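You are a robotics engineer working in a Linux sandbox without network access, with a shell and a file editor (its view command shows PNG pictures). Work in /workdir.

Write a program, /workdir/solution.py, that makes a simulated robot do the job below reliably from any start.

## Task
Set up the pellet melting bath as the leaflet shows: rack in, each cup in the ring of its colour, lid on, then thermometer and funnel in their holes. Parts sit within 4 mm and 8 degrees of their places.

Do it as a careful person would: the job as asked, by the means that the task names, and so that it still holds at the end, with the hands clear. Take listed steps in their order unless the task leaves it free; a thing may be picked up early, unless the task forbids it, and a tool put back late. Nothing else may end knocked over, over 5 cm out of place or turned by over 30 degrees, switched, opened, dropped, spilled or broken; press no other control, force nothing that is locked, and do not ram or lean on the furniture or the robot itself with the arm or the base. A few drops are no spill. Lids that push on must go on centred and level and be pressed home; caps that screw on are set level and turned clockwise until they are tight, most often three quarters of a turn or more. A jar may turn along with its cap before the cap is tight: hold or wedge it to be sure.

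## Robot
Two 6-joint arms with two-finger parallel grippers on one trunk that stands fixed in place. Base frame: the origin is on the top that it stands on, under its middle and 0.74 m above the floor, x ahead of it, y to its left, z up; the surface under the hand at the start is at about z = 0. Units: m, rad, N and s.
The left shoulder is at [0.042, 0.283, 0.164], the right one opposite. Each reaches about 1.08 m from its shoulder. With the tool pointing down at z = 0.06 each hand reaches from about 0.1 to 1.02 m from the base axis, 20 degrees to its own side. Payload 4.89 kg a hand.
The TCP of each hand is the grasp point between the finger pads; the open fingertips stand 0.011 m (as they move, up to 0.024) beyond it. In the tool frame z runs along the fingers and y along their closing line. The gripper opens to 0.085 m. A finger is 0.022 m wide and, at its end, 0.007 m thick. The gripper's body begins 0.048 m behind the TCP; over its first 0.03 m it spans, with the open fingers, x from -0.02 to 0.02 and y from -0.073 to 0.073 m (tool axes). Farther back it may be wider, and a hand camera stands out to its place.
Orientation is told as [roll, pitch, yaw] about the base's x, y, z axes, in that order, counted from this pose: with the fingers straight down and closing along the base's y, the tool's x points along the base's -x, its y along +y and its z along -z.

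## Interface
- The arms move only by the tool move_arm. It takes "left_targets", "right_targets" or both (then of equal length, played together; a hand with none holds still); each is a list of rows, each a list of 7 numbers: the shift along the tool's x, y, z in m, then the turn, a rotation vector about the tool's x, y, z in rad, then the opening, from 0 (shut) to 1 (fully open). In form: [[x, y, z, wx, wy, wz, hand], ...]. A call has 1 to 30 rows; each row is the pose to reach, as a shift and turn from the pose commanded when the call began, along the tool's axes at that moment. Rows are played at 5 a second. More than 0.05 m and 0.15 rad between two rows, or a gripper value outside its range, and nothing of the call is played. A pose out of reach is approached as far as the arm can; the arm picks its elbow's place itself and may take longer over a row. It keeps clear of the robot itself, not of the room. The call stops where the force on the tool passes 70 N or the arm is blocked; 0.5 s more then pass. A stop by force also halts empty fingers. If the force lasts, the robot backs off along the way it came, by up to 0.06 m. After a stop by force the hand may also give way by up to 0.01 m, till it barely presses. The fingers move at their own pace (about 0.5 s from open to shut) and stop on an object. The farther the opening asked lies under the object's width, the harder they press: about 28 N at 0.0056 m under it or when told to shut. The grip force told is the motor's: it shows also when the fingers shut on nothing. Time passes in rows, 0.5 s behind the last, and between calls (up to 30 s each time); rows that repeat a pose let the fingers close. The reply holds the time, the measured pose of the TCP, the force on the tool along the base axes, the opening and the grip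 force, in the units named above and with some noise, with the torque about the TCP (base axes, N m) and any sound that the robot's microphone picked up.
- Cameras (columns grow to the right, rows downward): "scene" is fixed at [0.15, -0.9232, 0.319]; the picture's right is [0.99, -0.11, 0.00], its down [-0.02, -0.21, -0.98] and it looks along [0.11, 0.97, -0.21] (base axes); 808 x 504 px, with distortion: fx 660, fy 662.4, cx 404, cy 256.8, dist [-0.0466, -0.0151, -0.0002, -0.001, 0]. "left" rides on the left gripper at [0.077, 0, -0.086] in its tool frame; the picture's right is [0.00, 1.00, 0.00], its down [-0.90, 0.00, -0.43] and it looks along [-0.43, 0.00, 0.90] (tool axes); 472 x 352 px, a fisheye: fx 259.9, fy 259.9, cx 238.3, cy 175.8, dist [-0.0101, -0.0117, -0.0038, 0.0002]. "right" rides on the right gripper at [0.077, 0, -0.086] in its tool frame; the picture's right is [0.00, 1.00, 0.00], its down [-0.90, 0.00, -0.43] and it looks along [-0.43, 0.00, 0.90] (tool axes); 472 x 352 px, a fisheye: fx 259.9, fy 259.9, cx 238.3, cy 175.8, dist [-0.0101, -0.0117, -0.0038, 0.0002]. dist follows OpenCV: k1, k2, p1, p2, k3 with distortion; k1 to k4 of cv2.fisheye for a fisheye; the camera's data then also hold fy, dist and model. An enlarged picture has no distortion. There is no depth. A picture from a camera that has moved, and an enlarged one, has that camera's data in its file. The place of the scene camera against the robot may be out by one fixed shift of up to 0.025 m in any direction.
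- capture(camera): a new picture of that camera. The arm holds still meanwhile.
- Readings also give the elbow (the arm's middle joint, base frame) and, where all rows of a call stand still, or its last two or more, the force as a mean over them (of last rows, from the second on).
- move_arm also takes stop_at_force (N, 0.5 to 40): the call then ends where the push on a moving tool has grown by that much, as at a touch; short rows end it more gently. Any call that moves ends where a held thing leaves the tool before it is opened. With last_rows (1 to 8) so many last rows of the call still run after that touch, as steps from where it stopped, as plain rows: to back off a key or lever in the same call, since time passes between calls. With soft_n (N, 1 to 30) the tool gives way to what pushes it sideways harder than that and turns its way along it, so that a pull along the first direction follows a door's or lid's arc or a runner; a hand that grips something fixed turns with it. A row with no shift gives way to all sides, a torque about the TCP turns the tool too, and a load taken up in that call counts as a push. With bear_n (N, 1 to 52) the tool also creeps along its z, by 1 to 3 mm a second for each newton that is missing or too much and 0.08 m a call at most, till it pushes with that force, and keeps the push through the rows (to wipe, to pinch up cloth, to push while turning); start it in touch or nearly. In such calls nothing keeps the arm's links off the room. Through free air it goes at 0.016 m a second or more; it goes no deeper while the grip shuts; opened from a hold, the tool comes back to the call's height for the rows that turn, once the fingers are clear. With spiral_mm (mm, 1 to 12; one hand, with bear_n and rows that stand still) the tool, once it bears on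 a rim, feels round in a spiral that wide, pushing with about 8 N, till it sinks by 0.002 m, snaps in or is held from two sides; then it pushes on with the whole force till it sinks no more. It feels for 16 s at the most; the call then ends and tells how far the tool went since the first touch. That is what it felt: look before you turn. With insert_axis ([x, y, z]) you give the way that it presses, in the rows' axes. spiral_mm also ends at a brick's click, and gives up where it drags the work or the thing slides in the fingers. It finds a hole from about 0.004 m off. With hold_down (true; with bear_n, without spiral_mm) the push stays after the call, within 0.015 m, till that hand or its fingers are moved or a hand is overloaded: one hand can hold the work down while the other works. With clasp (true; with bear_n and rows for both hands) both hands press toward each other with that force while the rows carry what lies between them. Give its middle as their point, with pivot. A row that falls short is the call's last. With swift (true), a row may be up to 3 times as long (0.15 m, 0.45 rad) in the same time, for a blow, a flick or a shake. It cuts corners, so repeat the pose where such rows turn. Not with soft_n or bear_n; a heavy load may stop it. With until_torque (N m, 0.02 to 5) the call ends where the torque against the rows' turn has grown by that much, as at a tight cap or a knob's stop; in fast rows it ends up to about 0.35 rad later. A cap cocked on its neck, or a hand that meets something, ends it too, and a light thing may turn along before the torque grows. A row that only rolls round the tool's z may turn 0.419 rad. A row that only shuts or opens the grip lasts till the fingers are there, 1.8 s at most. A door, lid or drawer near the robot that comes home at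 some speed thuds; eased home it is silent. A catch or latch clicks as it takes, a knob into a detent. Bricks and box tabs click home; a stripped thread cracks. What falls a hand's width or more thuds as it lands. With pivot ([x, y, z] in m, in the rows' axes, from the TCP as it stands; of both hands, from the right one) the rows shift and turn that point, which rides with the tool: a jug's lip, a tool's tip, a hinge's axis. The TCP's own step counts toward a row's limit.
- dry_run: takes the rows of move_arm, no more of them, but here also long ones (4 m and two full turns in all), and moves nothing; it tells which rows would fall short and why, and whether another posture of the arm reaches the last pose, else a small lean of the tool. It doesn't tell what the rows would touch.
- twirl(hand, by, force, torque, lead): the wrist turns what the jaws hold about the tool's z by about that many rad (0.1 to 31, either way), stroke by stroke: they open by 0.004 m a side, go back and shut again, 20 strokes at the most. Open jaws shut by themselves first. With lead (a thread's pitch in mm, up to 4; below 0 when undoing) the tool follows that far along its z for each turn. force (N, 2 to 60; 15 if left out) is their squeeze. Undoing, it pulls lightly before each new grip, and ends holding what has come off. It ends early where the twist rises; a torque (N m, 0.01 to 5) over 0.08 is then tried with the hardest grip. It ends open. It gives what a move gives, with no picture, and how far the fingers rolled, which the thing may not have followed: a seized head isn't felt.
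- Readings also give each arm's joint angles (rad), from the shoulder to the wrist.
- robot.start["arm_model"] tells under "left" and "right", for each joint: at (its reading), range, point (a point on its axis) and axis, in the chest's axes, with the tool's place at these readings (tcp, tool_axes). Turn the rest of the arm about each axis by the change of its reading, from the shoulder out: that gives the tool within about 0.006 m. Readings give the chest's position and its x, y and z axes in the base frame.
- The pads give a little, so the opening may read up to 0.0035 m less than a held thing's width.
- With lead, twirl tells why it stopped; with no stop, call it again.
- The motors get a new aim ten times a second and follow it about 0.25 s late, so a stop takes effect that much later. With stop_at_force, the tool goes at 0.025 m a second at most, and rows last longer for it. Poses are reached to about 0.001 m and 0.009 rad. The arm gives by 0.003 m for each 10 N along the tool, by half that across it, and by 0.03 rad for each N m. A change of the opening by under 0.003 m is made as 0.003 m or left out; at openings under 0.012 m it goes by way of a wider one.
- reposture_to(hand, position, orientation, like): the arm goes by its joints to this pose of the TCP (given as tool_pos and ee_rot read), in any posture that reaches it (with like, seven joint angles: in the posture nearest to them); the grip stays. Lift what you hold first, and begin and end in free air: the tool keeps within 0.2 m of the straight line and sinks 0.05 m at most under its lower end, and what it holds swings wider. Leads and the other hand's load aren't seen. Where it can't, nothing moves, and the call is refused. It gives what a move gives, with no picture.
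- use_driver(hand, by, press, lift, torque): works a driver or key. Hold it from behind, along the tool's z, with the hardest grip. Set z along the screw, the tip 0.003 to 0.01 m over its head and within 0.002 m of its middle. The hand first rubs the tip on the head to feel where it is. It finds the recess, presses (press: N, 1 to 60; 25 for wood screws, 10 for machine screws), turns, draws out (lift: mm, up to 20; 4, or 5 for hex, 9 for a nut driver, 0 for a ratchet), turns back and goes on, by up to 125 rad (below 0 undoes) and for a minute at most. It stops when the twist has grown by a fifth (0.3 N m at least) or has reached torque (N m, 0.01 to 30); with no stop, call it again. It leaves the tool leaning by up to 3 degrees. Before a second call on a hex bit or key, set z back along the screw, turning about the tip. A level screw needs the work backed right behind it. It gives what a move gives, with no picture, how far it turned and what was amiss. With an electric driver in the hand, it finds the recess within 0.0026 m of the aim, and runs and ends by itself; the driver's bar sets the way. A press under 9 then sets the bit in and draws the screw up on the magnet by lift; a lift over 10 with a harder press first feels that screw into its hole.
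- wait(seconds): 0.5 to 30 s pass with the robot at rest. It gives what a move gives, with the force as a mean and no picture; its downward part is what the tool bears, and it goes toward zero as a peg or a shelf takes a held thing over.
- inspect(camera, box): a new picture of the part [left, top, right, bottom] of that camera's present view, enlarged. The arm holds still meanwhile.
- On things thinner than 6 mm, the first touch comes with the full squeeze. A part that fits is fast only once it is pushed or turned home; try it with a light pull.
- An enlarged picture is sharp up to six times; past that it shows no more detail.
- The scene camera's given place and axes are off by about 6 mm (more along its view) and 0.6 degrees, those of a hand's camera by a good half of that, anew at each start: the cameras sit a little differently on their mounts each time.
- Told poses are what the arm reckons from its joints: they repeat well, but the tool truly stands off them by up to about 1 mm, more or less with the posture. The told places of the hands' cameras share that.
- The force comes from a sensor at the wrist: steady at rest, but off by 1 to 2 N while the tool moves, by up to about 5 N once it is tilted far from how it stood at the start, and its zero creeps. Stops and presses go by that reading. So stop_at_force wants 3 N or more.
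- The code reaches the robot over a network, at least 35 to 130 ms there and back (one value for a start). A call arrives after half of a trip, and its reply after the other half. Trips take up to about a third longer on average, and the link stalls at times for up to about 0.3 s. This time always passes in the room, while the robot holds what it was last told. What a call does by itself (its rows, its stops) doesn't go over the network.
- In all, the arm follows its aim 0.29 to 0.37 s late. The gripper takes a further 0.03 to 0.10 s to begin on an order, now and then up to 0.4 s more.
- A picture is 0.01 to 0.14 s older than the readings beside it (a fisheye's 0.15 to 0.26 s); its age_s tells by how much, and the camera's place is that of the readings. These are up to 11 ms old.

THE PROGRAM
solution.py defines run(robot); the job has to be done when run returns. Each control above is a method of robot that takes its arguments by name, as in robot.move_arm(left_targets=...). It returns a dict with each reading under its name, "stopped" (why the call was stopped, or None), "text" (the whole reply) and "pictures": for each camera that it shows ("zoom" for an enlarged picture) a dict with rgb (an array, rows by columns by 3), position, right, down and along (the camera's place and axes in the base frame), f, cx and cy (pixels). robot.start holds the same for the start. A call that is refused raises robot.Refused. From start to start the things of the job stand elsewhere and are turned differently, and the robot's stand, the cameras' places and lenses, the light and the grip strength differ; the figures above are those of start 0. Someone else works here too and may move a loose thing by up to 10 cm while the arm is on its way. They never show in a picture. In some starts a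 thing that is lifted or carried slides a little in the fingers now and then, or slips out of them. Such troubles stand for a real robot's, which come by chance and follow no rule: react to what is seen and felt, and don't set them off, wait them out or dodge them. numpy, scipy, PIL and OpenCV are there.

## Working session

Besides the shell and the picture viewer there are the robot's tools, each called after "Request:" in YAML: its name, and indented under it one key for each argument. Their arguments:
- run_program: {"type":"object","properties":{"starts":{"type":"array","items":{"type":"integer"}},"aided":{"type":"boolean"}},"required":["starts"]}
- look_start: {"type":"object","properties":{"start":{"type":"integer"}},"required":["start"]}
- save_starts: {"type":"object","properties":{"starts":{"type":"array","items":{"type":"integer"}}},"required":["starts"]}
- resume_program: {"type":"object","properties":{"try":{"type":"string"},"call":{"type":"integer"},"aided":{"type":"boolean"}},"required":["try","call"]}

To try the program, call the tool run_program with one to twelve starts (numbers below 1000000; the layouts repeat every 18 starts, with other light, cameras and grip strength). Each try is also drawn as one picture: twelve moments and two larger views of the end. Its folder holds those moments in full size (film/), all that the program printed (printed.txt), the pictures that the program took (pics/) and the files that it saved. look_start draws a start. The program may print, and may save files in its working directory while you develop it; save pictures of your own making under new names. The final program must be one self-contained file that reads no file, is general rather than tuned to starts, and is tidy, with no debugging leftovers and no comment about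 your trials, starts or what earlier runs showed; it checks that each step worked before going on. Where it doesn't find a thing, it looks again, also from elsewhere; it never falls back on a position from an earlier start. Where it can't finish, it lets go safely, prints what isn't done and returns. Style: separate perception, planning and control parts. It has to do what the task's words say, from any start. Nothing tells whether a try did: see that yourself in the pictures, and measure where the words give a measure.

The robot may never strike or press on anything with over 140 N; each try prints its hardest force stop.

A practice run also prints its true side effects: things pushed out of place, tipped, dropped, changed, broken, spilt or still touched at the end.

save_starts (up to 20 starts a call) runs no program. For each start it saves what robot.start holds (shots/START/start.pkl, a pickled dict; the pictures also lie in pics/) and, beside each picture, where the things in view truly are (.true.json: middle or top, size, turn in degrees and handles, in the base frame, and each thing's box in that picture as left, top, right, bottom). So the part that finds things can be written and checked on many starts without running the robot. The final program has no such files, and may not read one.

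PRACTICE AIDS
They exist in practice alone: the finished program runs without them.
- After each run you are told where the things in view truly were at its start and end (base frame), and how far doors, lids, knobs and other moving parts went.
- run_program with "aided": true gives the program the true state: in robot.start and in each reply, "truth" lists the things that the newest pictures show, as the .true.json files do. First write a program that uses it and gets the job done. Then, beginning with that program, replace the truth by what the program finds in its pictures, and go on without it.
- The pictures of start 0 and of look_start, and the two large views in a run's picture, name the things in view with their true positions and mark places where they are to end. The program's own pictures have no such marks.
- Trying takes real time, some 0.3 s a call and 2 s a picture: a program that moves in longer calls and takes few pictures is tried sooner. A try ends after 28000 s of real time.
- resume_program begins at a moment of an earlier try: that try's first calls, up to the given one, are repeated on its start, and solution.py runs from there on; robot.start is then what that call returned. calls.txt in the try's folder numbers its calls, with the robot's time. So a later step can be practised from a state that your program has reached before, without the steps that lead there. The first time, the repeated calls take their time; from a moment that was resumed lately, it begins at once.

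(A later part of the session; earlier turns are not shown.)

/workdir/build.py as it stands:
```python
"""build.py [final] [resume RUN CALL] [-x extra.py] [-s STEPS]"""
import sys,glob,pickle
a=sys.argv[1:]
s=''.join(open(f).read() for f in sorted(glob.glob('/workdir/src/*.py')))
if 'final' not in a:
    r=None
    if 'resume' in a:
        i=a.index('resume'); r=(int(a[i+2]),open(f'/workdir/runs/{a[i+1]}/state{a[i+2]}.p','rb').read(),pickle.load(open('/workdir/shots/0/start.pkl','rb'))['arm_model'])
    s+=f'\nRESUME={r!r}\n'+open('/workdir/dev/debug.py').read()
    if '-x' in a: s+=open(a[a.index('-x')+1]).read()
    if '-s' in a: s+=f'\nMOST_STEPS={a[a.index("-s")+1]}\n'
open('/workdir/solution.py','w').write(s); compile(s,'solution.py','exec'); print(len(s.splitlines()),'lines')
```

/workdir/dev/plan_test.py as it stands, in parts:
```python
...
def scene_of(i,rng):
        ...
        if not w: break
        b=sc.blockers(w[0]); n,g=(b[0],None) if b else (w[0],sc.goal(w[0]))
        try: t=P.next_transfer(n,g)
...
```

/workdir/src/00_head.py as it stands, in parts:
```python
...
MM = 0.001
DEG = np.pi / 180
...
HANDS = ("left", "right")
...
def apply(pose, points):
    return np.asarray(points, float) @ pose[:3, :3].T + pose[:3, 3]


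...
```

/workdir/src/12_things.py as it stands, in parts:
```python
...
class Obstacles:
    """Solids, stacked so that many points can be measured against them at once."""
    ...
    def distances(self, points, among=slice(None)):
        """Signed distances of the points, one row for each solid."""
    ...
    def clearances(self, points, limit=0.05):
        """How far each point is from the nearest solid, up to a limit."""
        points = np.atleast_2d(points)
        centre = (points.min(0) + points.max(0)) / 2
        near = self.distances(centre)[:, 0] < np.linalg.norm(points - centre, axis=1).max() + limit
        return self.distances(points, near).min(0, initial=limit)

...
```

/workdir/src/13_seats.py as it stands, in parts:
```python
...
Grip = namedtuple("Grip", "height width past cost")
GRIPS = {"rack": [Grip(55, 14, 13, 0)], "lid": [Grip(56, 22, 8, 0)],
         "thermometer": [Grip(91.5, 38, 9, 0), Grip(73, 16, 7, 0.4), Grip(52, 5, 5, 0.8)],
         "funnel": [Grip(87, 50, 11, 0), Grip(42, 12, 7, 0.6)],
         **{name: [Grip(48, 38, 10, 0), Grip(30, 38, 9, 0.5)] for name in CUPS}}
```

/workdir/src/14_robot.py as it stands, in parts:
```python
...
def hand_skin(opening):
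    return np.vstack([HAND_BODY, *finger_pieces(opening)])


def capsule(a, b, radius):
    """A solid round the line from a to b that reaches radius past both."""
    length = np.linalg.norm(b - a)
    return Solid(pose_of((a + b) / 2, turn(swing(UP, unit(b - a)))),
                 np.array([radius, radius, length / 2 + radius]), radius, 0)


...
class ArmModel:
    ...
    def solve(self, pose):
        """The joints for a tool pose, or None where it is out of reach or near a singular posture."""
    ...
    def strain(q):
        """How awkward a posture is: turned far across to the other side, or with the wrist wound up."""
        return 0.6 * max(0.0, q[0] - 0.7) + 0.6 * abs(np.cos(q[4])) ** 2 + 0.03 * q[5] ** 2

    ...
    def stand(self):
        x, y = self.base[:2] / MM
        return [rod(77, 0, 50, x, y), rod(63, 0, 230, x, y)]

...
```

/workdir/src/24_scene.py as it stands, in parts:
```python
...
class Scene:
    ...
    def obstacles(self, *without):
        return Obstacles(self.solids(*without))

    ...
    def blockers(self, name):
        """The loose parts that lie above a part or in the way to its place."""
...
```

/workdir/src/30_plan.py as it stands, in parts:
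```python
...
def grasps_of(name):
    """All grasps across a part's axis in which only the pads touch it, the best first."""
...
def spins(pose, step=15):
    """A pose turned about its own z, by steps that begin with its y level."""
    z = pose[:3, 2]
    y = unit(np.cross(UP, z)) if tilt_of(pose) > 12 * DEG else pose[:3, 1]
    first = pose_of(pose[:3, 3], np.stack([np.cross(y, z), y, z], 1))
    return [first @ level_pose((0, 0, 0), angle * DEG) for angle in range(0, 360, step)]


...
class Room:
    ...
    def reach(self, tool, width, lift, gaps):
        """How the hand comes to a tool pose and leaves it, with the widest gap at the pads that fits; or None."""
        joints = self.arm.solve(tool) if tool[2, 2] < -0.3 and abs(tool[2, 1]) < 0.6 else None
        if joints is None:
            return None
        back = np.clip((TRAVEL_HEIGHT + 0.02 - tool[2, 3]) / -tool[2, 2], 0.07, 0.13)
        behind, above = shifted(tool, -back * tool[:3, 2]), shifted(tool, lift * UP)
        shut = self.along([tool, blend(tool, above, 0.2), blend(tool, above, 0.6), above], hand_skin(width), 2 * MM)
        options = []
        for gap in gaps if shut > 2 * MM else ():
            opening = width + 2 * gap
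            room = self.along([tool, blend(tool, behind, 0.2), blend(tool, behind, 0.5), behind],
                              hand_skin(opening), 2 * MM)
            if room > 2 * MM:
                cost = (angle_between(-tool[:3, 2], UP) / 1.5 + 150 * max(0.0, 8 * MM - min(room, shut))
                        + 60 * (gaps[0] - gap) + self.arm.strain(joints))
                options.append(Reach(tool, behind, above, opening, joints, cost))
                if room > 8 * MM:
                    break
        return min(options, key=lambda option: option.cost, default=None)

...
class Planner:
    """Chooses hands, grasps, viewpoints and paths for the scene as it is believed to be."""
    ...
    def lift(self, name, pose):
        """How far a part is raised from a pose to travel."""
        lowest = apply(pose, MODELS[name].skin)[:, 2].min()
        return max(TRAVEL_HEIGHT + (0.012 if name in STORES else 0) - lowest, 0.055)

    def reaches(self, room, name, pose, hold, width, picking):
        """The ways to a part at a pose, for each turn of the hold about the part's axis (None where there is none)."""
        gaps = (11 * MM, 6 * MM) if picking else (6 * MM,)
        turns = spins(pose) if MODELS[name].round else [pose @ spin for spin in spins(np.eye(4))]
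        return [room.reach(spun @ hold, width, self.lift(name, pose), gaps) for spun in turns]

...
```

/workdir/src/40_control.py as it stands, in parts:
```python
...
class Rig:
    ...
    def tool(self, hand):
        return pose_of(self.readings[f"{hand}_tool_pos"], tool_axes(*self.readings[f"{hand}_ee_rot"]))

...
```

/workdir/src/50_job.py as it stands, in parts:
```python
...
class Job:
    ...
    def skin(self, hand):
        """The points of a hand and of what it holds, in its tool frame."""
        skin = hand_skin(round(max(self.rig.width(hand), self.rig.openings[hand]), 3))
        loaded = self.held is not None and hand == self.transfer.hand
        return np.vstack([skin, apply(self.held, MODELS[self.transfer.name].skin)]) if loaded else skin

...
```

```bash
cd /workdir && cat > dev/plan_why.py <<'E'
__name__='x'
exec(open('/workdir/dev/plan_test.py').read())
def parts(room,tool,skin):
    joints=room.arm.solve(tool)
    if joints is None: return None
    points, links = apply(tool, skin), room.arm.links(joints)
    margins = 0.05 * np.maximum(0.02 - skin[:, 2], 0)
    hand = room.obstacles.clearances(points) - margins
    own = Obstacles(room.arm.stand() + [capsule(*link) for link in links[:4]]).clearances(points[::5]) - 12 * MM
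    cores = np.vstack([np.linspace(a, b, 9) for a, b, _ in links])
    arm = room.obstacles.clearances(cores, 0.15) - np.repeat([link[2] for link in links], 9) - 12 * MM
    return np.array([hand.min(),own.min(),arm.min()])/MM, int(room.obstacles.distances(points[hand.argmin()]).argmin()), arm.argmin()//9
for i in map(int,sys.argv[2:]):
    sc=scene_of(i,np.random.default_rng(i)); P=Planner(arms,sc); n=sys.argv[1]; p=sc.poses[n]
    print(i,'foot',p[:3,3]/MM,'axis',p[:3,2], 'blockers',sc.blockers('rack'))
    for g in grasps_of(n):
        for h in HANDS:
            room=P.room(h,n); res=[]
            for s in spins(p):
                t=s@g.hold
                if t[2,2]<-.3 and abs(t[2,1])<.6:
                    r=parts(room,t,hand_skin(g.width+.012)); rr=room.reach(t,g.width,P.lift(n,p),(.011,.006))
                    if r: res.append((r[0].min(),r,rr and round(rr.cost,1)))
            if res and max(res,key=lambda r:r[0])[0]>-6: b=max(res,key=lambda r:r[0]); print('  ',h,'w%d b%d'%(round(g.width/MM),round(g.lean/DEG)),b[1][0].round(0),b[1][1:],b[2])
E
python dev/plan_why.py thermometer 1 8 14 16 3 | head -120
```

```text
1 foot [255.32 317.    10.77] axis [-1.    0.    0.09] blockers []
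   left w38 b-90 [-5. 20. 21.] (0, np.int64(6)) None
   left w38 b90 [-5. 29. 21.] (0, np.int64(6)) None
   left w38 b-105 [-3. -3. 32.] (10, np.int64(6)) None
   left w38 b105 [-4. 26. 32.] (10, np.int64(6)) None
   right w38 b105 [-6. 38. 31.] (33, np.int64(6)) None
   left w16 b-90 [-0. 34. 15.] (0, np.int64(6)) None
   left w16 b90 [-0. 38. 15.] (0, np.int64(6)) None
   right w16 b105 [-3. 38. 19.] (10, np.int64(2)) None
   left w5 b-75 [-4. 30. 27.] (9, np.int64(6)) None
   left w5 b75 [-4. 38. 27.] (9, np.int64(6)) None
8 foot [170.89 322.89   4.45] axis [ 0.62 -0.74  0.26] blockers []
   left w5 b-75 [-4.  9. 35.] (9, np.int64(0)) None
   right w5 b-75 [-4. 38. 51.] (9, np.int64(0)) None
   left w5 b75 [-4.  4. 35.] (9, np.int64(0)) None
   right w5 b75 [-4. 38. 51.] (9, np.int64(0)) None
   right w5 b-90 [-4. 38. 33.] (9, np.int64(2)) None
   right w5 b90 [-4. 38. 33.] (9, np.int64(2)) None
14 foot [235.19 330.17   1.82] axis [-0.48 -0.83  0.29] blockers []
   left w38 b15 [-3. -1.  0.] (10, np.int64(6)) None
   left w38 b-30 [-2. 33. 51.] (10, np.int64(6)) None
   left w38 b30 [-2. -3. 51.] (10, np.int64(6)) None
   right w16 b105 [-5. 38. 10.] (33, np.int64(2)) None
   left w5 b-105 [-4. 30. 69.] (9, np.int64(0)) None
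   right w5 b-105 [-2. 38. 41.] (9, np.int64(2)) None
   left w5 b105 [-4. 30. 69.] (9, np.int64(0)) None
   right w5 b105 [-4. 38.  6.] (9, np.int64(2)) None
   left w5 b-120 [-4. 30. 55.] (9, np.int64(0)) None
   right w5 b-120 [-5. 38. 68.] (9, np.int64(1)) None
   left w5 b120 [-4. 36. 55.] (9, np.int64(0)) None
   right w5 b120 [-5. 38. 68.] (9, np.int64(1)) None
   left w5 b-135 [-4. -4. 41.] (9, np.int64(0)) None
16 foot [227.28 242.74  10.75] axis [-0.34 -0.92  0.19] blockers []
3 foot [276.95 292.68   1.82] axis [ 0.17 -0.94  0.29] blockers ['thermometer']
   left w38 b-45 [-5. 38. 46.] (9, np.int64(6)) None
   right w38 b-45 [-5. 38. 46.] (9, np.int64(6)) None
   left w38 b45 [-5. 38. 46.] (9, np.int64(6)) None
   right w38 b45 [-5. 38. 46.] (9, np.int64(6)) None
   left w38 b-60 [-2. 38. 76.] (16, np.int64(0)) None
   right w38 b-60 [-2. 38. 76.] (16, np.int64(0)) None
   left w38 b60 [-2. 38. 76.] (16, np.int64(0)) None
   right w38 b60 [-2. 38. 76.] (16, np.int64(0)) None
   left w38 b-75 [-3. 38. 76.] (16, np.int64(0)) None
   right w38 b-75 [-3. 38. 76.] (16, np.int64(0)) None
   left w38 b75 [-3. 38. 76.] (16, np.int64(0)) None
   right w38 b75 [-3. 38. 76.] (16, np.int64(0)) None
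   left w38 b-90 [-3. 38. 76.] (10, np.int64(0)) None
   right w38 b-90 [-3. 38. 66.] (10, np.int64(6)) None
   left w38 b90 [-3. 38. 76.] (10, np.int64(0)) None
   right w38 b90 [-3. 38. 66.] (10, np.int64(6)) None
   left w38 b-105 [-3. 38. 76.] (16, np.int64(0)) None
   right w38 b-105 [-3. 38. 71.] (16, np.int64(4)) None
   left w38 b105 [-3. 38. 76.] (16, np.int64(0)) None
   right w38 b105 [-3. 38. 71.] (16, np.int64(4)) None
   left w38 b-120 [-2. 27. 74.] (16, np.int64(0)) None
   right w38 b-120 [-2. 38. 53.] (16, np.int64(2)) None
   left w38 b120 [-2. 28. 74.] (16, np.int64(0)) None
   right w38 b120 [-2. 38. 53.] (16, np.int64(2)) None
   left w38 b-135 [-2.  8. 58.] (10, np.int64(6)) None
   left w16 b-90 [-0. 38. 76.] (9, np.int64(0)) None
   right w16 b-90 [-0. 38. 69.] (9, np.int64(6)) None
   left w16 b90 [-0. 38. 76.] (9, np.int64(0)) None
   right w16 b90 [-0. 38. 69.] (9, np.int64(6)) None
   left w16 b-105 [-2. 38. 76.] (9, np.int64(0)) None
   right w16 b-105 [ 1. 38. 55.] (16, np.int64(2)) None
   left w16 b105 [-2. 38. 76.] (9, np.int64(0)) None
   right w16 b105 [ 1. 38. 55.] (16, np.int64(2)) None
   left w16 b-120 [-3. 19. 70.] (9, np.int64(0)) None
   right w16 b-120 [ 2. 38. 27.] (9, np.int64(2)) None
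   left w16 b120 [-3. 19. 70.] (9, np.int64(0)) None
   right w16 b120 [ 2. 38. 27.] (9, np.int64(2)) None
   left w5 b-75 [ 1. 38. 76.] (10, np.int64(0)) None
   right w5 b-75 [ 1. 38. 60.] (10, np.int64(6)) None
   left w5 b75 [ 1. 38. 76.] (10, np.int64(0)) None
   right w5 b75 [ 1. 38. 60.] (10, np.int64(6)) None
   left w16 b-135 [-3.  4. 54.] (9, np.int64(6)) None
   left w5 b-90 [-3. 38. 76.] (9, np.int64(0)) None
   right w5 b-90 [ 0. 38. 53.] (9, np.int64(5)) None
   left w5 b90 [-3. 38. 76.] (9, np.int64(0)) None
   right w5 b90 [ 0. 38. 53.] (9, np.int64(5)) None
   left w5 b-105 [-4. 38. 76.] (9, np.int64(0)) None
   right w5 b-105 [-2. 38. 45.] (9, np.int64(2)) None
   left w5 b105 [-4. 38. 76.] (9, np.int64(0)) None
   right w5 b105 [-2. 38. 45.] (9, np.int64(2)) None
   left w5 b-120 [-4. 14. 69.] (9, np.int64(0)) None
   right w5 b-120 [-3. 38. 16.] (9, np.int64(2)) None
   left w5 b120 [-4. 14. 69.] (9, np.int64(0)) None
   right w5 b120 [-3. 38. 16.] (9, np.int64(2)) None
   left w5 b-135 [-4.  7. 48.] (9, np.int64(6)) None
```

```bash
cd /workdir && cat > /tmp/w.py <<'E'
import sys; sys.argv=['x','thermometer']
exec(open('/workdir/dev/plan_why.py').read())
sc=scene_of(1,np.random.default_rng(1)); P=Planner(arms,sc); n='thermometer'; p=sc.poses[n]
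for g in grasps_of(n):
  if g.width>.03 and round(g.lean/DEG) in (45,60,90):
    for s in spins(p):
        t=s@g.hold
        if t[2,2]<-.3 and abs(t[2,1])<.6:
            print(round(g.lean/DEG),t[:3,3]/MM,t[:3,2],[parts(P.room(h,n),t,hand_skin(g.width+.012)) for h in HANDS])
print(hand_skin(.05)[:,2].max())
E
python /tmp/w.py | sed 's/np.int64//g; s/array//g'
```

```text
45 [155.2  317.    29.43] [ 0.64 -0.   -0.77] [None, (([-69.26,  38.  , -73.12]), 32, (6))]
45 [155.17 319.55  29.09] [ 0.64 -0.18 -0.74] [None, (([-67.77,  38.  , -81.33]), 32, (6))]
45 [155.09 321.93  28.11] [ 0.65 -0.35 -0.67] [None, (([-59.68,  35.09, -82.65]), 32, (6))]
45 [155.09 312.07  28.11] [ 0.65  0.35 -0.67] [None, (([-51.27,  35.43, -50.55]), 32, (6))]
45 [155.17 314.45  29.09] [ 0.64  0.18 -0.74] [None, (([-64.06,  34.47, -63.05]), 32, (6))]
60 [158.27 317.    31.38] [ 0.42 -0.   -0.91] [None, (([-66.  ,  38.  , -92.59]), 32, (6))]
60 [158.24 320.12  30.97] [ 0.43 -0.22 -0.88] [None, (([-69.14,  38.  , -98.66]), 32, (4))]
60 [158.13 323.04  29.77] [ 0.43 -0.43 -0.79] [None, (([-59.46,  38.  , -99.17]), 32, (6))]
60 [158.13 310.96  29.77] [ 0.43  0.43 -0.79] [None, (([-65.75,  38.  , -82.85]), 32, (6))]
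60 [158.24 313.88  30.97] [ 0.43  0.22 -0.88] [None, (([-68.07,  38.  , -92.66]), 32, (6))]
90 [165.38 317.    32.64] [-0.09  0.   -1.  ] [None, (([-44.6 ,  38.  , -19.56]), 32, (6))]
90 [165.34 320.61  32.16] [-0.08 -0.26 -0.96] [None, (([-34.59,  38.  , -10.14]), 32, (6))]
90 [165.22 323.97  30.77] [-0.08 -0.5  -0.86] [None, (([-24.37,  38.  , -11.03]), 32, (2))]
90 [165.22 310.03  30.77] [-0.08  0.5  -0.86] [(([-4.63, 28.77, 21.32]), 0, (6)), (([-50.93,  38.  , -45.11]), 32, (6))]
90 [165.34 313.39  32.16] [-0.08  0.26 -0.96] [None, (([-51.87,  38.  , -34.59]), 32, (6))]
0.021164194815394423
```

```bash
cd /workdir && python - <<'E'
p='src/13_seats.py'; s=open(p).read()
s=s.replace('''"thermometer": [Grip(91.5, 38, 9, 0), Grip(73, 16, 7, 0.4), Grip(52, 5, 5, 0.8)],''','''"thermometer": [Grip(91.5, 38, 9, 0), Grip(91.5, 38, 5, 0.3), Grip(73, 16, 7, 0.4), Grip(73, 16, 3.5, 0.7),
                         Grip(52, 5, 5, 0.8), Grip(52, 5, 2.5, 1.1), Grip(38, 5, 2.5, 1.2), Grip(24, 5, 2.5, 1.4)],''')
s=s.replace('''"funnel": [Grip(87, 50, 11, 0), Grip(42, 12, 7, 0.6)],''','''"funnel": [Grip(87, 50, 11, 0), Grip(42, 12, 7, 0.6), Grip(42, 12, 3.5, 0.9), Grip(22, 12, 3.5, 1.2)],''')
open(p,'w').write(s)
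p='src/30_plan.py'; s=open(p).read()
s=s.replace("+ 60 * (gaps[0] - gap) + self.arm.strain(joints))","+ 60 * (gaps[0] - gap) + self.arm.strain(joints) + 3 * max(0.0, self.arm.side * tool[1, 3] - 0.1))")
s=s.replace("(11 * MM, 6 * MM) if picking","(11 * MM, 6 * MM, 3.5 * MM) if picking")
open(p,'w').write(s)
E
python build.py
```

```text
1922 lines
```

Request:
run_program:
  starts: [4]
  aided: true

```text
start 4: the program ran to its end; ended at 1123 s after 599 calls; force stops 0; side effects: none; picture: runs/009_start4/film.png
truly, at the start (base frame, m): cup rack middle [0.324, 0.227, 0.039], turned -17.0 degrees; white pellet cup middle [0.175, -0.38, 0.039], turned 31.0 degrees; brown pellet cup middle [0.159, 0.003, 0.039], turned 89.0 degrees; yellow pellet cup middle [0.154, -0.251, 0.039], turned 16.0 degrees; black pellet cup middle [0.173, -0.314, 0.039], turned 44.0 degrees; bath lid middle [0.296, -0.35, 0.042], turned -90.0 degrees; dial thermometer middle [0.188, 0.195, 0.062], turned -90.0 degrees; filling funnel middle [0.188, 0.1, 0.068], turned -90.0 degrees; bath leaflet middle [0.503, -0.203, 0.133], turned -92.0 degrees; melting bath middle [0.296, -0.105, 0.033], turned -90.0 degrees; bath board middle [0.26, -0.105, 0.04], turned -90.0 degrees
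truly, at the end (base frame, m): cup rack middle [0.293, -0.102, 0.05], turned -90.0 degrees; white pellet cup middle [0.32, 0.112, 0.039], turned -150.0 degrees; brown pellet cup middle [0.159, 0.003, 0.039], turned 89.0 degrees; yellow pellet cup middle [0.321, -0.066, 0.046], turned -30.0 degrees; black pellet cup middle [0.32, -0.138, 0.046], turned -15.0 degrees; bath lid middle [0.296, -0.35, 0.042], turned -90.0 degrees; dial thermometer middle [0.188, 0.195, 0.062], turned -90.0 degrees; filling funnel middle [0.188, 0.1, 0.068], turned -90.0 degrees; bath leaflet middle [0.503, -0.203, 0.133], turned -92.0 degrees; red-jointed horn segment middle [0.363, -0.531, 0.026], turned -109.0 degrees
OUND
Setback: the white cup isn't properly in the hand
[567|145s]    extra {"right joints allow a turn about the tool's z of": [2.618, -3.491]}
[568|145s]    extra {"right joints allow a turn about the tool's z of": [2.618, -3.491]}
[570|145s]  held white cup NOT FOUND
Setback: the white cup isn't properly in the hand
[571|145s]    extra {"right joints allow a turn about the tool's z of": [2.618, -3.491]}
[572|145s]    extra {"right joints allow a turn about the tool's z of": [2.618, -3.316]}
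[574|146s]  held white cup NOT FOUND
Setback: the white cup isn't properly in the hand
[575|146s]    extra {"right joints allow a turn about the tool's z of": [2.618, -3.316]}
[576|146s]    extra {"right joints allow a turn about the tool's z of": [2.618, -3.491]}
[578|146s]  held white cup NOT FOUND
Setback: the white cup isn't properly in the hand
[579|146s]    extra {"right joints allow a turn about the tool's z of": [2.618, -3.491]}
[580|146s]    extra {"right joints allow a turn about the tool's z of": [2.618, -3.491]}
[582|147s]  held white cup 0.33 change [ 0.3 -0.2 -0. ] [ 0.  -0.2 -0.2] err=[ 1.3  0.9 -0.1] tilt 0.4/0
[583|147s]    extra {"right joints allow a turn about the tool's z of": [2.618, -3.491]}
[585|147s]  held white cup NOT FOUND
Setback: the white cup isn't properly in the hand
[586|147s]    extra {"right joints allow a turn about the tool's z of": [2.618, -3.491]}
[587|147s]    extra {"right joints allow a turn about the tool's z of": [2.618, -3.491]}
[589|147s]  held white cup NOT FOUND
Setback: the white cup isn't properly in the hand
[590|147s]    extra {"right joints allow a turn about the tool's z of": [2.618, -3.491]}
[591|148s]    extra {"right joints allow a turn about the tool's z of": [2.618, -3.491]}
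[593|148s]  held white cup 0.33 change [-0.   0.   0.3] [ 0.1 -0.  -0.2] err=[1.5 1.4 0. ] tilt 0.3/0
[594|148s]    extra {"right joints allow a turn about the tool's z of": [2.618, -3.491]}
[596|148s]  held white cup NOT FOUND
Setback: the white cup isn't properly in the hand
[597|148s]    extra {"right joints allow a turn about the tool's z of": [2.618, -3.491]}
[598|148s]    extra {"right joints allow a turn about the tool's z of": [2.793, -3.142], 'heard': 'thud'}
[599|148s]    TRUTH MOVED red-jointed horn segment [0.365, -0.62, 0.027] 0 -> [0.363, -0.531, 0.026] 0
[599|148s]    extra {"right joints allow a turn about the tool's z of": [3.316, -2.793]}
Not in place: white cup, brown cup, lid, thermometer, funnel
[599|148s] END 1122.7
```

```bash
cd /workdir && grep -v "joints allow" runs/009_start4/printed.txt | head -90 | cut -c1-200; grep -n heard runs/009_start4/printed.txt | cut -c1-160; tail -4 runs/009_start4/moves.txt | cut -c1-220
```

```text
[5|0s]    TRUTH MOVED red-jointed horn segment [0.363, -0.531, 0.026] 0 -> [0.274, -0.569, 0.027] 0
[5|0s]    TRUTH MOVED red-jointed horn segment [0.274, -0.569, 0.027] 0 -> [0.365, -0.62, 0.027] 0
[5|0s]    TRUTH MOVED red-jointed horn segment [0.365, -0.62, 0.027] 0 -> [0.195, -0.596, 0.026] 0
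[6|0s]    TRUTH MOVED red-jointed horn segment [0.195, -0.596, 0.026] 0 -> [0.363, -0.531, 0.026] 0
[6|0s]    TRUTH MOVED red-jointed horn segment [0.363, -0.531, 0.026] 0 -> [0.274, -0.569, 0.027] 0
[6|0s]    TRUTH MOVED red-jointed horn segment [0.274, -0.569, 0.027] 0 -> [0.365, -0.62, 0.027] 0
[6|0s]    TRUTH MOVED red-jointed horn segment [0.365, -0.62, 0.027] 0 -> [0.195, -0.596, 0.026] 0
[7|0s]    TRUTH MOVED red-jointed horn segment [0.195, -0.596, 0.026] 0 -> [0.363, -0.531, 0.026] 0
[7|0s]    TRUTH MOVED red-jointed horn segment [0.363, -0.531, 0.026] 0 -> [0.274, -0.569, 0.027] 0
[7|0s]    TRUTH MOVED red-jointed horn segment [0.274, -0.569, 0.027] 0 -> [0.365, -0.62, 0.027] 0
[7|0s]    TRUTH MOVED red-jointed horn segment [0.365, -0.62, 0.027] 0 -> [0.195, -0.596, 0.026] 0
[11|0s]    TRUTH MOVED red-jointed horn segment [0.195, -0.596, 0.026] 0 -> [0.363, -0.531, 0.026] 0
[21|6s]    TRUTH MOVED red-jointed horn segment [0.363, -0.531, 0.026] 0 -> [0.274, -0.569, 0.027] 0
[22|6s]    TRUTH MOVED red-jointed horn segment [0.274, -0.569, 0.027] 0 -> [0.363, -0.531, 0.026] 0
[22|6s]    TRUTH MOVED red-jointed horn segment [0.363, -0.531, 0.026] 0 -> [0.274, -0.569, 0.027] 0
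[23|6s]    TRUTH MOVED red-jointed horn segment [0.274, -0.569, 0.027] 0 -> [0.363, -0.531, 0.026] 0
[23|6s]    TRUTH MOVED red-jointed horn segment [0.363, -0.531, 0.026] 0 -> [0.274, -0.569, 0.027] 0
[24|6s]    TRUTH MOVED red-jointed horn segment [0.274, -0.569, 0.027] 0 -> [0.363, -0.531, 0.026] 0
[38|7s]  calibrated [array([ 1.2,  0.4, -0.1]), array([ 4.1,  0.8, -3. ])] err=[-0.   0.5  0. ] tilt 0.0/0 dyaw 0.0 leaflet err=[ 0.8  0.3 -1.3] tilt 0.0/0 dyaw 0.2
[38|9s]  search lid [0.64] err=[ 0.3  0.1 -0.1] tilt 0.4/0 dyaw 0.0
[38|9s]  found lid [ 296.2 -349.9    9.1] err=[ 0.2  0.1 -0.4] tilt 0.0/0 dyaw 0.1
[38|11s]  search rack [0.74] err=[-0.3  0.1 -0.2] tilt 6.5/6 dyaw 0.1
[45|12s]  study rack True err=[-0.1  0.6 -0.7] tilt 6.5/6 dyaw 0.0
[45|12s]  found rack [322.7 224.    4.6] err=[-0.1  0.6 -0.7] tilt 6.5/6 dyaw 0.0
[45|12s]  found funnel [187.5 101.2  19.1] err=[-0.6  1.1 -1.9] tilt 0.1/0
[45|16s]  search thermometer [0.37, 0.32, 0.28, 0.22, 0.21, -0.6] err=[  30.2 -801.9   24.3] tilt 99.3/0
[47|16s]    TRUTH MOVED red-jointed horn segment [0.363, -0.531, 0.026] 0 -> [0.274, -0.569, 0.027] 0
[47|16s]    TRUTH MOVED red-jointed horn segment [0.274, -0.569, 0.027] 0 -> [0.365, -0.62, 0.027] 0
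[47|16s]    TRUTH MOVED red-jointed horn segment [0.365, -0.62, 0.027] 0 -> [0.363, -0.531, 0.026] 0
[47|16s]    TRUTH MOVED red-jointed horn segment [0.363, -0.531, 0.026] 0 -> [0.361, -0.706, 0.026] 0
[48|16s]    TRUTH MOVED red-jointed horn segment [0.361, -0.706, 0.026] 0 -> [0.274, -0.569, 0.027] 0
[48|16s]    TRUTH MOVED red-jointed horn segment [0.274, -0.569, 0.027] 0 -> [0.195, -0.596, 0.026] 0
[48|16s]    TRUTH MOVED red-jointed horn segment [0.195, -0.596, 0.026] 0 -> [0.194, -0.686, 0.027] 0
[48|16s]    TRUTH MOVED red-jointed horn segment [0.194, -0.686, 0.027] 0 -> [0.365, -0.62, 0.027] 0
[48|16s]    TRUTH MOVED red-jointed horn segment [0.365, -0.62, 0.027] 0 -> [0.363, -0.531, 0.026] 0
[48|16s]    TRUTH MOVED red-jointed horn segment [0.363, -0.531, 0.026] 0 -> [0.361, -0.706, 0.026] 0
[49|16s]    TRUTH MOVED red-jointed horn segment [0.361, -0.706, 0.026] 0 -> [0.274, -0.569, 0.027] 0
[49|16s]    TRUTH MOVED red-jointed horn segment [0.274, -0.569, 0.027] 0 -> [0.195, -0.596, 0.026] 0
[49|16s]    TRUTH MOVED red-jointed horn segment [0.195, -0.596, 0.026] 0 -> [0.194, -0.686, 0.027] 0
[49|16s]    TRUTH MOVED red-jointed horn segment [0.194, -0.686, 0.027] 0 -> [0.365, -0.62, 0.027] 0
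[49|16s]    TRUTH MOVED red-jointed horn segment [0.365, -0.62, 0.027] 0 -> [0.363, -0.531, 0.026] 0
[49|16s]    TRUTH MOVED red-jointed horn segment [0.363, -0.531, 0.026] 0 -> [0.361, -0.706, 0.026] 0
[50|16s]    TRUTH MOVED red-jointed horn segment [0.361, -0.706, 0.026] 0 -> [0.194, -0.686, 0.027] 0
[50|16s]    TRUTH MOVED red-jointed horn segment [0.194, -0.686, 0.027] 0 -> [0.195, -0.596, 0.026] 0
[50|16s]    TRUTH MOVED red-jointed horn segment [0.195, -0.596, 0.026] 0 -> [0.274, -0.569, 0.027] 0
[50|16s]    TRUTH MOVED red-jointed horn segment [0.274, -0.569, 0.027] 0 -> [0.361, -0.706, 0.026] 0
[50|16s]    TRUTH MOVED red-jointed horn segment [0.361, -0.706, 0.026] 0 -> [0.365, -0.62, 0.027] 0
[51|16s]    TRUTH MOVED red-jointed horn segment [0.365, -0.62, 0.027] 0 -> [0.194, -0.686, 0.027] 0
[51|16s]    TRUTH MOVED red-jointed horn segment [0.194, -0.686, 0.027] 0 -> [0.195, -0.596, 0.026] 0
[51|16s]    TRUTH MOVED red-jointed horn segment [0.195, -0.596, 0.026] 0 -> [0.274, -0.569, 0.027] 0
[51|16s]    TRUTH MOVED red-jointed horn segment [0.274, -0.569, 0.027] 0 -> [0.361, -0.706, 0.026] 0
[51|16s]    TRUTH MOVED red-jointed horn segment [0.361, -0.706, 0.026] 0 -> [0.365, -0.62, 0.027] 0
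[52|16s]    TRUTH MOVED red-jointed horn segment [0.365, -0.62, 0.027] 0 -> [0.194, -0.686, 0.027] 0
[52|16s]    TRUTH MOVED red-jointed horn segment [0.194, -0.686, 0.027] 0 -> [0.195, -0.596, 0.026] 0
[52|16s]    TRUTH MOVED red-jointed horn segment [0.195, -0.596, 0.026] 0 -> [0.274, -0.569, 0.027] 0
[52|16s]    TRUTH MOVED red-jointed horn segment [0.274, -0.569, 0.027] 0 -> [0.361, -0.706, 0.026] 0
[52|16s]    TRUTH MOVED red-jointed horn segment [0.361, -0.706, 0.026] 0 -> [0.365, -0.62, 0.027] 0
[52|17s]  study thermometer False err=[  38.4 -803.    29.8] tilt 92.3/0
[53|17s]    TRUTH MOVED red-jointed horn segment [0.365, -0.62, 0.027] 0 -> [0.274, -0.569, 0.027] 0
[53|17s]    TRUTH MOVED red-jointed horn segment [0.274, -0.569, 0.027] 0 -> [0.195, -0.596, 0.026] 0
[53|17s]    TRUTH MOVED red-jointed horn segment [0.195, -0.596, 0.026] 0 -> [0.194, -0.686, 0.027] 0
[53|17s]    TRUTH MOVED red-jointed horn segment [0.194, -0.686, 0.027] 0 -> [0.363, -0.531, 0.026] 0
[53|17s]    TRUTH MOVED red-jointed horn segment [0.363, -0.531, 0.026] 0 -> [0.365, -0.62, 0.027] 0
[53|17s]    TRUTH MOVED red-jointed horn segment [0.365, -0.62, 0.027] 0 -> [0.361, -0.706, 0.026] 0
[54|17s]    TRUTH MOVED red-jointed horn segment [0.361, -0.706, 0.026] 0 -> [0.274, -0.569, 0.027] 0
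[54|17s]    TRUTH MOVED red-jointed horn segment [0.274, -0.569, 0.027] 0 -> [0.195, -0.596, 0.026] 0
[54|17s]    TRUTH MOVED red-jointed horn segment [0.195, -0.596, 0.026] 0 -> [0.194, -0.686, 0.027] 0
[54|17s]    TRUTH MOVED red-jointed horn segment [0.194, -0.686, 0.027] 0 -> [0.363, -0.531, 0.026] 0
[54|17s]    TRUTH MOVED red-jointed horn segment [0.363, -0.531, 0.026] 0 -> [0.365, -0.62, 0.027] 0
[54|17s]    TRUTH MOVED red-jointed horn segment [0.365, -0.62, 0.027] 0 -> [0.361, -0.706, 0.026] 0
[55|17s]    TRUTH MOVED red-jointed horn segment [0.361, -0.706, 0.026] 0 -> [0.274, -0.569, 0.027] 0
[55|17s]    TRUTH MOVED red-jointed horn segment [0.274, -0.569, 0.027] 0 -> [0.195, -0.596, 0.026] 0
[55|17s]    TRUTH MOVED red-jointed horn segment [0.195, -0.596, 0.026] 0 -> [0.194, -0.686, 0.027] 0
[55|17s]    TRUTH MOVED red-jointed horn segment [0.194, -0.686, 0.027] 0 -> [0.363, -0.531, 0.026] 0
[55|17s]    TRUTH MOVED red-jointed horn segment [0.363, -0.531, 0.026] 0 -> [0.365, -0.62, 0.027] 0
[55|17s]    TRUTH MOVED red-jointed horn segment [0.365, -0.62, 0.027] 0 -> [0.361, -0.706, 0.026] 0
[56|17s]    TRUTH MOVED red-jointed horn segment [0.361, -0.706, 0.026] 0 -> [0.194, -0.686, 0.027] 0
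[56|17s]    TRUTH MOVED red-jointed horn segment [0.194, -0.686, 0.027] 0 -> [0.195, -0.596, 0.026] 0
[56|17s]    TRUTH MOVED red-jointed horn segment [0.195, -0.596, 0.026] 0 -> [0.274, -0.569, 0.027] 0
[56|17s]    TRUTH MOVED red-jointed horn segment [0.274, -0.569, 0.027] 0 -> [0.361, -0.706, 0.026] 0
[56|17s]    TRUTH MOVED red-jointed horn segment [0.361, -0.706, 0.026] 0 -> [0.365, -0.62, 0.027] 0
[57|17s]    TRUTH MOVED red-jointed horn segment [0.365, -0.62, 0.027] 0 -> [0.194, -0.686, 0.027] 0
[57|17s]    TRUTH MOVED red-jointed horn segment [0.194, -0.686, 0.027] 0 -> [0.195, -0.596, 0.026] 0
[57|17s]    TRUTH MOVED red-jointed horn segment [0.195, -0.596, 0.026] 0 -> [0.274, -0.569, 0.027] 0
[57|17s]    TRUTH MOVED red-jointed horn segment [0.274, -0.569, 0.027] 0 -> [0.361, -0.706, 0.026] 0
[57|17s]    TRUTH MOVED red-jointed horn segment [0.361, -0.706, 0.026] 0 -> [0.365, -0.62, 0.027] 0
[58|17s]    TRUTH MOVED red-jointed horn segment [0.365, -0.62, 0.027] 0 -> [0.194, -0.686, 0.027] 0
[58|17s]    TRUTH MOVED red-jointed horn segment [0.194, -0.686, 0.027] 0 -> [0.195, -0.596, 0.026] 0
[58|17s]    TRUTH MOVED red-jointed horn segment [0.195, -0.596, 0.026] 0 -> [0.274, -0.569, 0.027] 0
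[58|17s]    TRUTH MOVED red-jointed horn segment [0.274, -0.569, 0.027] 0 -> [0.361, -0.706, 0.026] 0
1475:[598|148s]    extra {"right joints allow a turn about the tool's z of": [2.793, -3.142], 'heard': 'thud'}
594 right rows=9 g=30.0 {} -> [0.3126, 0.1159, 0.0814] [-0.002, -0.51, 0.519] w=0.0381 gf=24.7 F=[-1.9, -0.5, 1.2] None 
597 right rows=18 g=30.0 {'stop_at_force': 20} -> [0.3122, 0.1157, 0.1703] [-0.002, -0.51, 0.519] w=0.0381 gf=24.4 F=[-1.6, 0.7, 0.8] None 
598 right rows=18 g=85.0 {} -> [0.4844, -0.1175, 0.2845] [-0.093, -0.262, 0.303] w=0.0853 gf=0.0 F=[-0.7, -0.4, 1.1] None 
599 right rows=18 g=85.0 {} -> [0.4101, -0.3802, 0.4194] [0.0, -0.004, 0.002] w=0.0853 gf=0.0 F=[-0.7, -1.3, 0.0] None 
```

View /workdir/runs/009_start4/film.png

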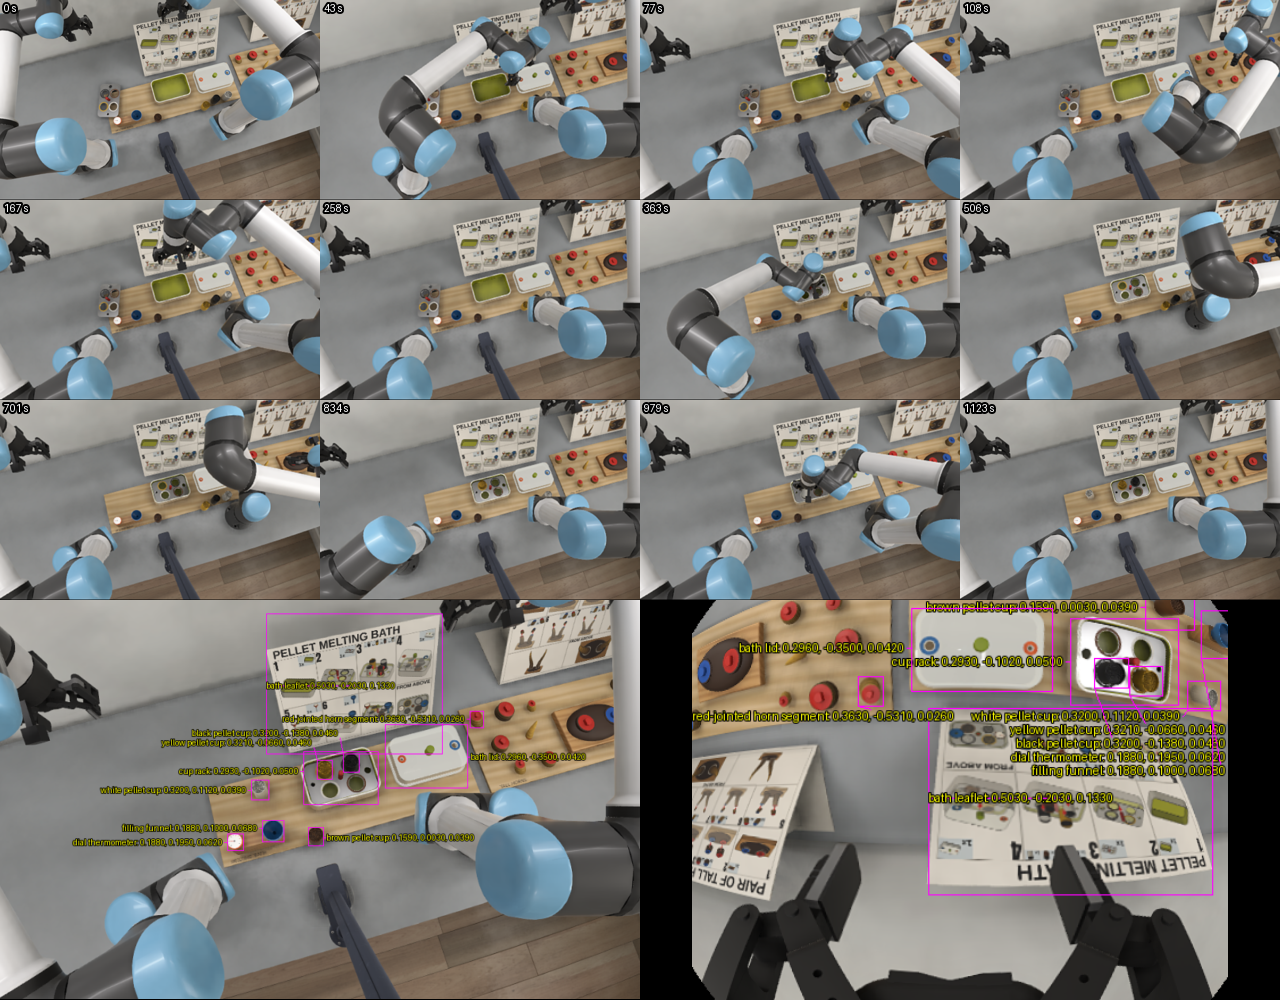

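```bash
cd /workdir && stat -c '%y %n' solution.py runs/009_start4/pics/000_left.png runs/009_start4/film.png runs/009_start4/views.p; ls -l --time-style=full-iso runs/009_start4/pics | sed -n '10p;200p;$p'; grep -v "joints allow\|horn" runs/009_start4/printed.txt | sed -n '7,125p' | cut -c1-150
```

```text
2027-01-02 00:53:19.952234190 +0000 solution.py
1970-01-01 00:00:00.000000000 +0000 runs/009_start4/pics/000_left.png
1970-01-01 00:00:00.000000000 +0000 runs/009_start4/film.png
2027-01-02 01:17:18.458265683 +0000 runs/009_start4/views.p
-rw-r--r-- 1 agent agent    193 1970-01-01 00:00:00.000000000 +0000 009_zoom.json
-rw-r--r-- 1 agent agent    197 1970-01-01 00:00:00.000000000 +0000 214_zoom.json
-rw-r--r-- 1 agent agent 295529 1970-01-01 00:00:00.000000000 +0000 650_zoom.png
[45|12s]  found funnel [187.5 101.2  19.1] err=[-0.6  1.1 -1.9] tilt 0.1/0
[45|16s]  search thermometer [0.37, 0.32, 0.28, 0.22, 0.21, -0.6] err=[  30.2 -801.9   24.3] tilt 99.3/0
[52|17s]  study thermometer False err=[  38.4 -803.    29.8] tilt 92.3/0
[58|18s]  study thermometer False err=[  21.  -872.9   50.2] tilt 96.2/0
[64|20s]  study thermometer False err=[ 134.  -883.4   39.3] tilt 104.6/0
[64|20s]  found thermometer False 
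[64|20s]  search yellow cup [0.62] err=[ 0.2  0.4 -2.1] tilt 0.8/0
[64|21s]  found yellow cup [ 154.3 -250.6    8.8] err=[ 0.3  0.4 -0.2] tilt 0.0/0
[64|21s]  search black cup [0.77] err=[-0.2  0.2 -0.7] tilt 1.0/0
[64|21s]  found black cup [ 172.8 -313.7    8.7] err=[-0.2  0.3 -0.3] tilt 0.0/0
[64|22s]  search brown cup [0.76] err=[-0.3  0.5  0.1] tilt 0.6/0
[64|22s]  found brown cup [158.7   3.5   8.9] err=[-0.3  0.5 -0.1] tilt 0.0/0
[64|26s]  search white cup [0.4, 0.3, 0.29, 0.27, 0.23, 0.22, 0.22, 0.21, 0.2, 0.17, 0.16, 0.15, 0.12, 0.11, 0.11, 0.1, 0.07, 0.04, 0.03, 0.01, 0.0, 0
[71|28s]  study white cup True err=[0.4 0.4 0.7] tilt 0.0/0
[71|28s]  found white cup [ 175.4 -379.6    9.7] err=[0.4 0.4 0.7] tilt 0.0/0
Setback: not in sight: thermometer
[90|38s]  search thermometer [0.28, 0.23, 0.22, 0.21, 0.19, 0.17] err=[-13.   19.7   2. ] tilt 30.9/0
[96|39s]  study thermometer False err=[-1.1  8.1  0.8] tilt 10.2/0
[104|41s]  study thermometer False err=[  69.8 -824.9   70.4] tilt 101.0/0
[110|42s]  study thermometer False err=[ 192.3 -761.8   30.8] tilt 67.0/0
[110|42s]  found thermometer False 
Setback: not in sight: thermometer
[123|49s]  search thermometer [0.35, 0.35, 0.32, 0.29, 0.27, 0.2] err=[  30.4 -797.8   27.2] tilt 95.6/0
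[131|50s]  study thermometer False err=[  28.4 -805.9   36.1] tilt 84.0/0
[139|52s]  study thermometer False err=[  28.5 -805.3   38.6] tilt 84.4/0
[147|53s]  study thermometer False err=[   7.  -803.1   37.2] tilt 77.3/0
[147|53s]  found thermometer False 
[147|54s] PLAN rack left final w=14 lean=0 open=36 cost=0.44 (0.14,0.17)
[151|54s]  track rack True 0.71 err=[-0.3  0.3 -0.6] tilt 6.5/6 dyaw 0.0
[158|54s]  held rack 0.66 change [ 0.3 -0.2  0.2] [-0.1 -0.2  0. ] err=[ 0.2  0.  -0.1] tilt 0.3/0 dyaw -0.2
[158|54s]  track bath True 0.91 err=[-0.3  0.2 -0.2] tilt 0.0/0 dyaw -0.1
[160|54s]  held rack 0.68 change [0.2 0.1 0. ] [ 0.  -0.1  0.1] err=[-0.2  0.5 -0.2] tilt 0.4/0 dyaw 0.2
[161|54s]  lower: 3.1 mm left [0.1, -0.1, 0.1] True
[162|54s]    TRUTH MOVED melting bath [0.296, -0.105, 0.033] 0 -> [0.293, -0.102, 0.033] 0
[162|54s]    stopped: stopped in row 3 (left hand): it sank and bears again, or is held from two sides; the commanded pose is now the measured one
[162|54s]  press (10, 3) {'spiral_mm': 4} stopped in row 3 (left hand): it sank and bears again, or is held from two sides; the commanded pose is now 
[163|54s]  lower: -1.8 mm left [0.3, 0.2, 0.0] True
[168|54s]  track rack True 0.73 err=[-0.1 -0.1 -1.4] tilt 0.0/0 dyaw -0.1
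[168|54s]  judge rack False [3.7 0. ]
[168|55s] PLAN rack left final w=14 lean=0 open=36 cost=0.33 (0.16,0.17)
[171|55s]  track rack True 0.75 err=[-0.5  0.2 -0.6] tilt 0.0/0 dyaw -0.1
[171|55s]  gone bath err=[ 2.7 -2.8 -0.2] tilt 0.0/0 dyaw -0.1
Setback: something has moved: bath
[192|56s]  gone bath err=[ 2.7 -2.8 -0.2] tilt 0.0/0 dyaw -0.1
[192|67s]  search thermometer [0.28, 0.23, 0.2, 0.19, 0.17, 0.1] err=[-13.3  20.    2. ] tilt 31.8/0
[198|68s]  study thermometer False err=[-1.5  9.8  0.8] tilt 12.3/0
[206|69s]  study thermometer False err=[ 158.9 -850.3   33.8] tilt 84.0/0
[206|69s]  found thermometer False 
[206|69s]  judge rack True [2.6 0.1]
Setback: not in sight: thermometer
[220|77s]  search thermometer [0.36, 0.27, 0.21, 0.19, 0.1, 0.06] err=[  30.8 -798.1   26.7] tilt 95.3/0
[228|78s]  study thermometer False err=[  27.9 -806.2   35.5] tilt 82.3/0
[236|79s]  study thermometer False err=[ 151.7 -877.6   25.2] tilt 86.9/0
[243|80s]  study thermometer False err=[ 142.6 -687.7   68. ] tilt 93.0/0
[243|80s]  found thermometer False 
Setback: not in sight: thermometer
[262|91s]  search thermometer [0.29, 0.28, 0.22, 0.22, 0.19, 0.19] err=[ 180.8 -799.3   43.6] tilt 16.7/0
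[270|92s]  study thermometer False err=[ 186.9 -778.    21.1] tilt 16.2/0
[278|94s]  study thermometer False err=[-1.5  9.9  0.9] tilt 12.7/0
[285|95s]  study thermometer False err=[ 169.3 -820.2   37.7] tilt 64.7/0
[285|95s]  found thermometer False 
[285|96s] PLAN yellow cup right final w=38 lean=-15 open=60 cost=0.93 (0.19,0.48)
[288|96s]  track yellow cup True 0.71 err=[-0.2  0.6  0.1] tilt 0.0/0
[288|96s]  gone white cup err=[0.4 0.4 0.7] tilt 0.0/0
Setback: something has moved: white cup
[302|103s]  search thermometer [0.37, 0.31, 0.28, 0.28, 0.18, 0.1] err=[  30.3 -797.7   28.7] tilt 97.1/0
[310|104s]  study thermometer False err=[  28.4 -806.4   36.7] tilt 84.2/0
[318|106s]  study thermometer False err=[ 163.6 -800.8   31.7] tilt 59.8/0
[325|107s]  study thermometer False err=[ 148.7 -851.2   20.9] tilt 96.9/0
[325|107s]  found thermometer False 
Setback: not in sight: thermometer
[345|119s]  search thermometer [0.27, 0.22, 0.2, 0.19, 0.18, 0.16] err=[-13.7  20.9   1.8] tilt 32.8/0
[351|121s]  study thermometer True err=[-0.   0.4 -0.4] tilt 0.0/0
[351|121s]  found thermometer [187.9 195.4  13.1] err=[-0.   0.4 -0.4] tilt 0.0/0
[351|122s] PLAN yellow cup right final w=38 lean=-15 open=60 cost=0.93 (0.19,0.48)
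[355|122s]  track yellow cup True 0.72 err=[-0.2  0.2  0.2] tilt 0.1/0
[363|122s]  held yellow cup 0.62 change [ 0.5  0.1 -0.9] [-0.1 -1.  -0.2] err=[0.1 0.8 0.8] tilt 0.9/0
[363|122s]  track rack True 0.76 err=[-0.5  0.4  0.1] tilt 0.0/0 dyaw -0.0
[366|123s]  held yellow cup 0.55 change [-0.   0.1 -0.1] [0. 0. 0.] err=[-0.   0.7  1.1] tilt 0.4/1
[367|123s]  lower: 1.2 mm left [-0.8, -0.5, 0.1] True
[372|123s]  track yellow cup True 0.63 err=[-2.3  0.2  1. ] tilt 0.0/0
[372|123s]  judge yellow cup True [2.1 0. ]
[372|124s] PLAN black cup right final w=38 lean=15 open=60 cost=2.03 (1.18,0.52)
[376|124s]  track black cup True 0.57 err=[ 0.  -0.  -0.3] tilt 0.0/0
[376|124s]  gone white cup err=[0.4 0.4 0.7] tilt 0.0/0
Setback: something has moved: white cup
[396|128s] PLAN black cup right final w=38 lean=-15 open=60 cost=1.84 (1.08,0.49)
[400|128s]  track black cup True 0.84 err=[ 0.3  0.4 -0.2] tilt 0.0/0
[408|129s]  held black cup 0.66 change [ 1.4  0.1 -2. ] [-0.  -1.3 -0.1] err=[0.2 0.9 1.5] tilt 1.4/0
[408|129s]  track rack True 0.79 err=[-0.5  0.4  0.3] tilt 0.0/0 dyaw 0.1
[411|129s]  held black cup 0.66 change [ 15.8   0.5 -16.1] [ 0.5 -0.4  1.1] err=[-10.5   1.1  21.5] tilt 0.9/1
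Setback: the black cup can't be put down as it is held
[415|129s]  held black cup 0.71 change [-16.   -0.7  16.5] [-0.4  0.3 -0.8] err=[-0.5  1.1  1.6] tilt 0.9/2
[418|129s]  held black cup 0.60 change [-0.   0.2 -0.2] [-0.1  0.  -0.1] err=[-0.9  1.   0.9] tilt 0.3/2
[419|129s]  lower: 2.2 mm left [-0.8, -0.5, 0.7] True
[424|130s]  track black cup True 0.85 err=[ 0.2  1.  -0. ] tilt 0.0/0
[443|132s] PLAN black cup left final w=38 lean=0 open=60 cost=0.35 (0.01,0.25)
[446|133s]  track black cup True 0.76 err=[ 0.6  1.  -0.2] tilt 0.1/0
[454|133s]  held black cup 0.65 change [-1.  -0.  -0.4] [ 0.1 -0.9  0. ] err=[ 0.6  0.2 -0.3] tilt 1.0/0
[454|133s]  track rack True 0.74 err=[-0.3  0.4 -0.1] tilt 0.0/0 dyaw -0.0
[457|133s]  held black cup 0.64 change [-0.  -0.3  0.4] [-0.2  0.1 -0. ] err=[ 0.7  0.1 -0.4] tilt 0.4/1
[458|133s]  lower: 0.1 mm left [0.3, 0.3, 0.4] True
[463|133s]  track black cup True 0.49 err=[-0.1  0.7  0.3] tilt 0.0/0
[463|133s]  judge black cup True [1. 0.]
[463|134s] PLAN white cup right final w=38 lean=30 open=60 cost=2.50 (0.81,1.19)
[468|134s]  track white cup True 0.40 err=[0.6 0.2 0.8] tilt 0.0/0
[477|135s]  held white cup 0.38 change [6.6 0.8 2.7] [  3.9 -28.2  -2.1] err=[-3.9  0.9 -4.2] tilt 28.6/0
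[477|135s]  track rack True 0.71 err=[ 0.2  0.3 -0.1] tilt 0.0/0 dyaw -0.0
[480|135s]  held white cup 0.54 change [-7.8 -0.6 -1.4] [-2.7 27.5  6.5] err=[0.8 0.2 0.2] tilt 27.9/28
[483|136s]  held white cup NOT FOUND
Setback: the white cup isn't properly in the hand
[487|136s]  held white cup NOT FOUND
Setback: the white cup isn't properly in the hand
[491|137s]  held white cup NOT FOUND
Setback: the white cup isn't properly in the hand
[495|137s]  held white cup NOT FOUND
Setback: the white cup isn't properly in the hand
[499|137s]  held white cup NOT FOUND
Setback: the white cup isn't properly in the hand
```

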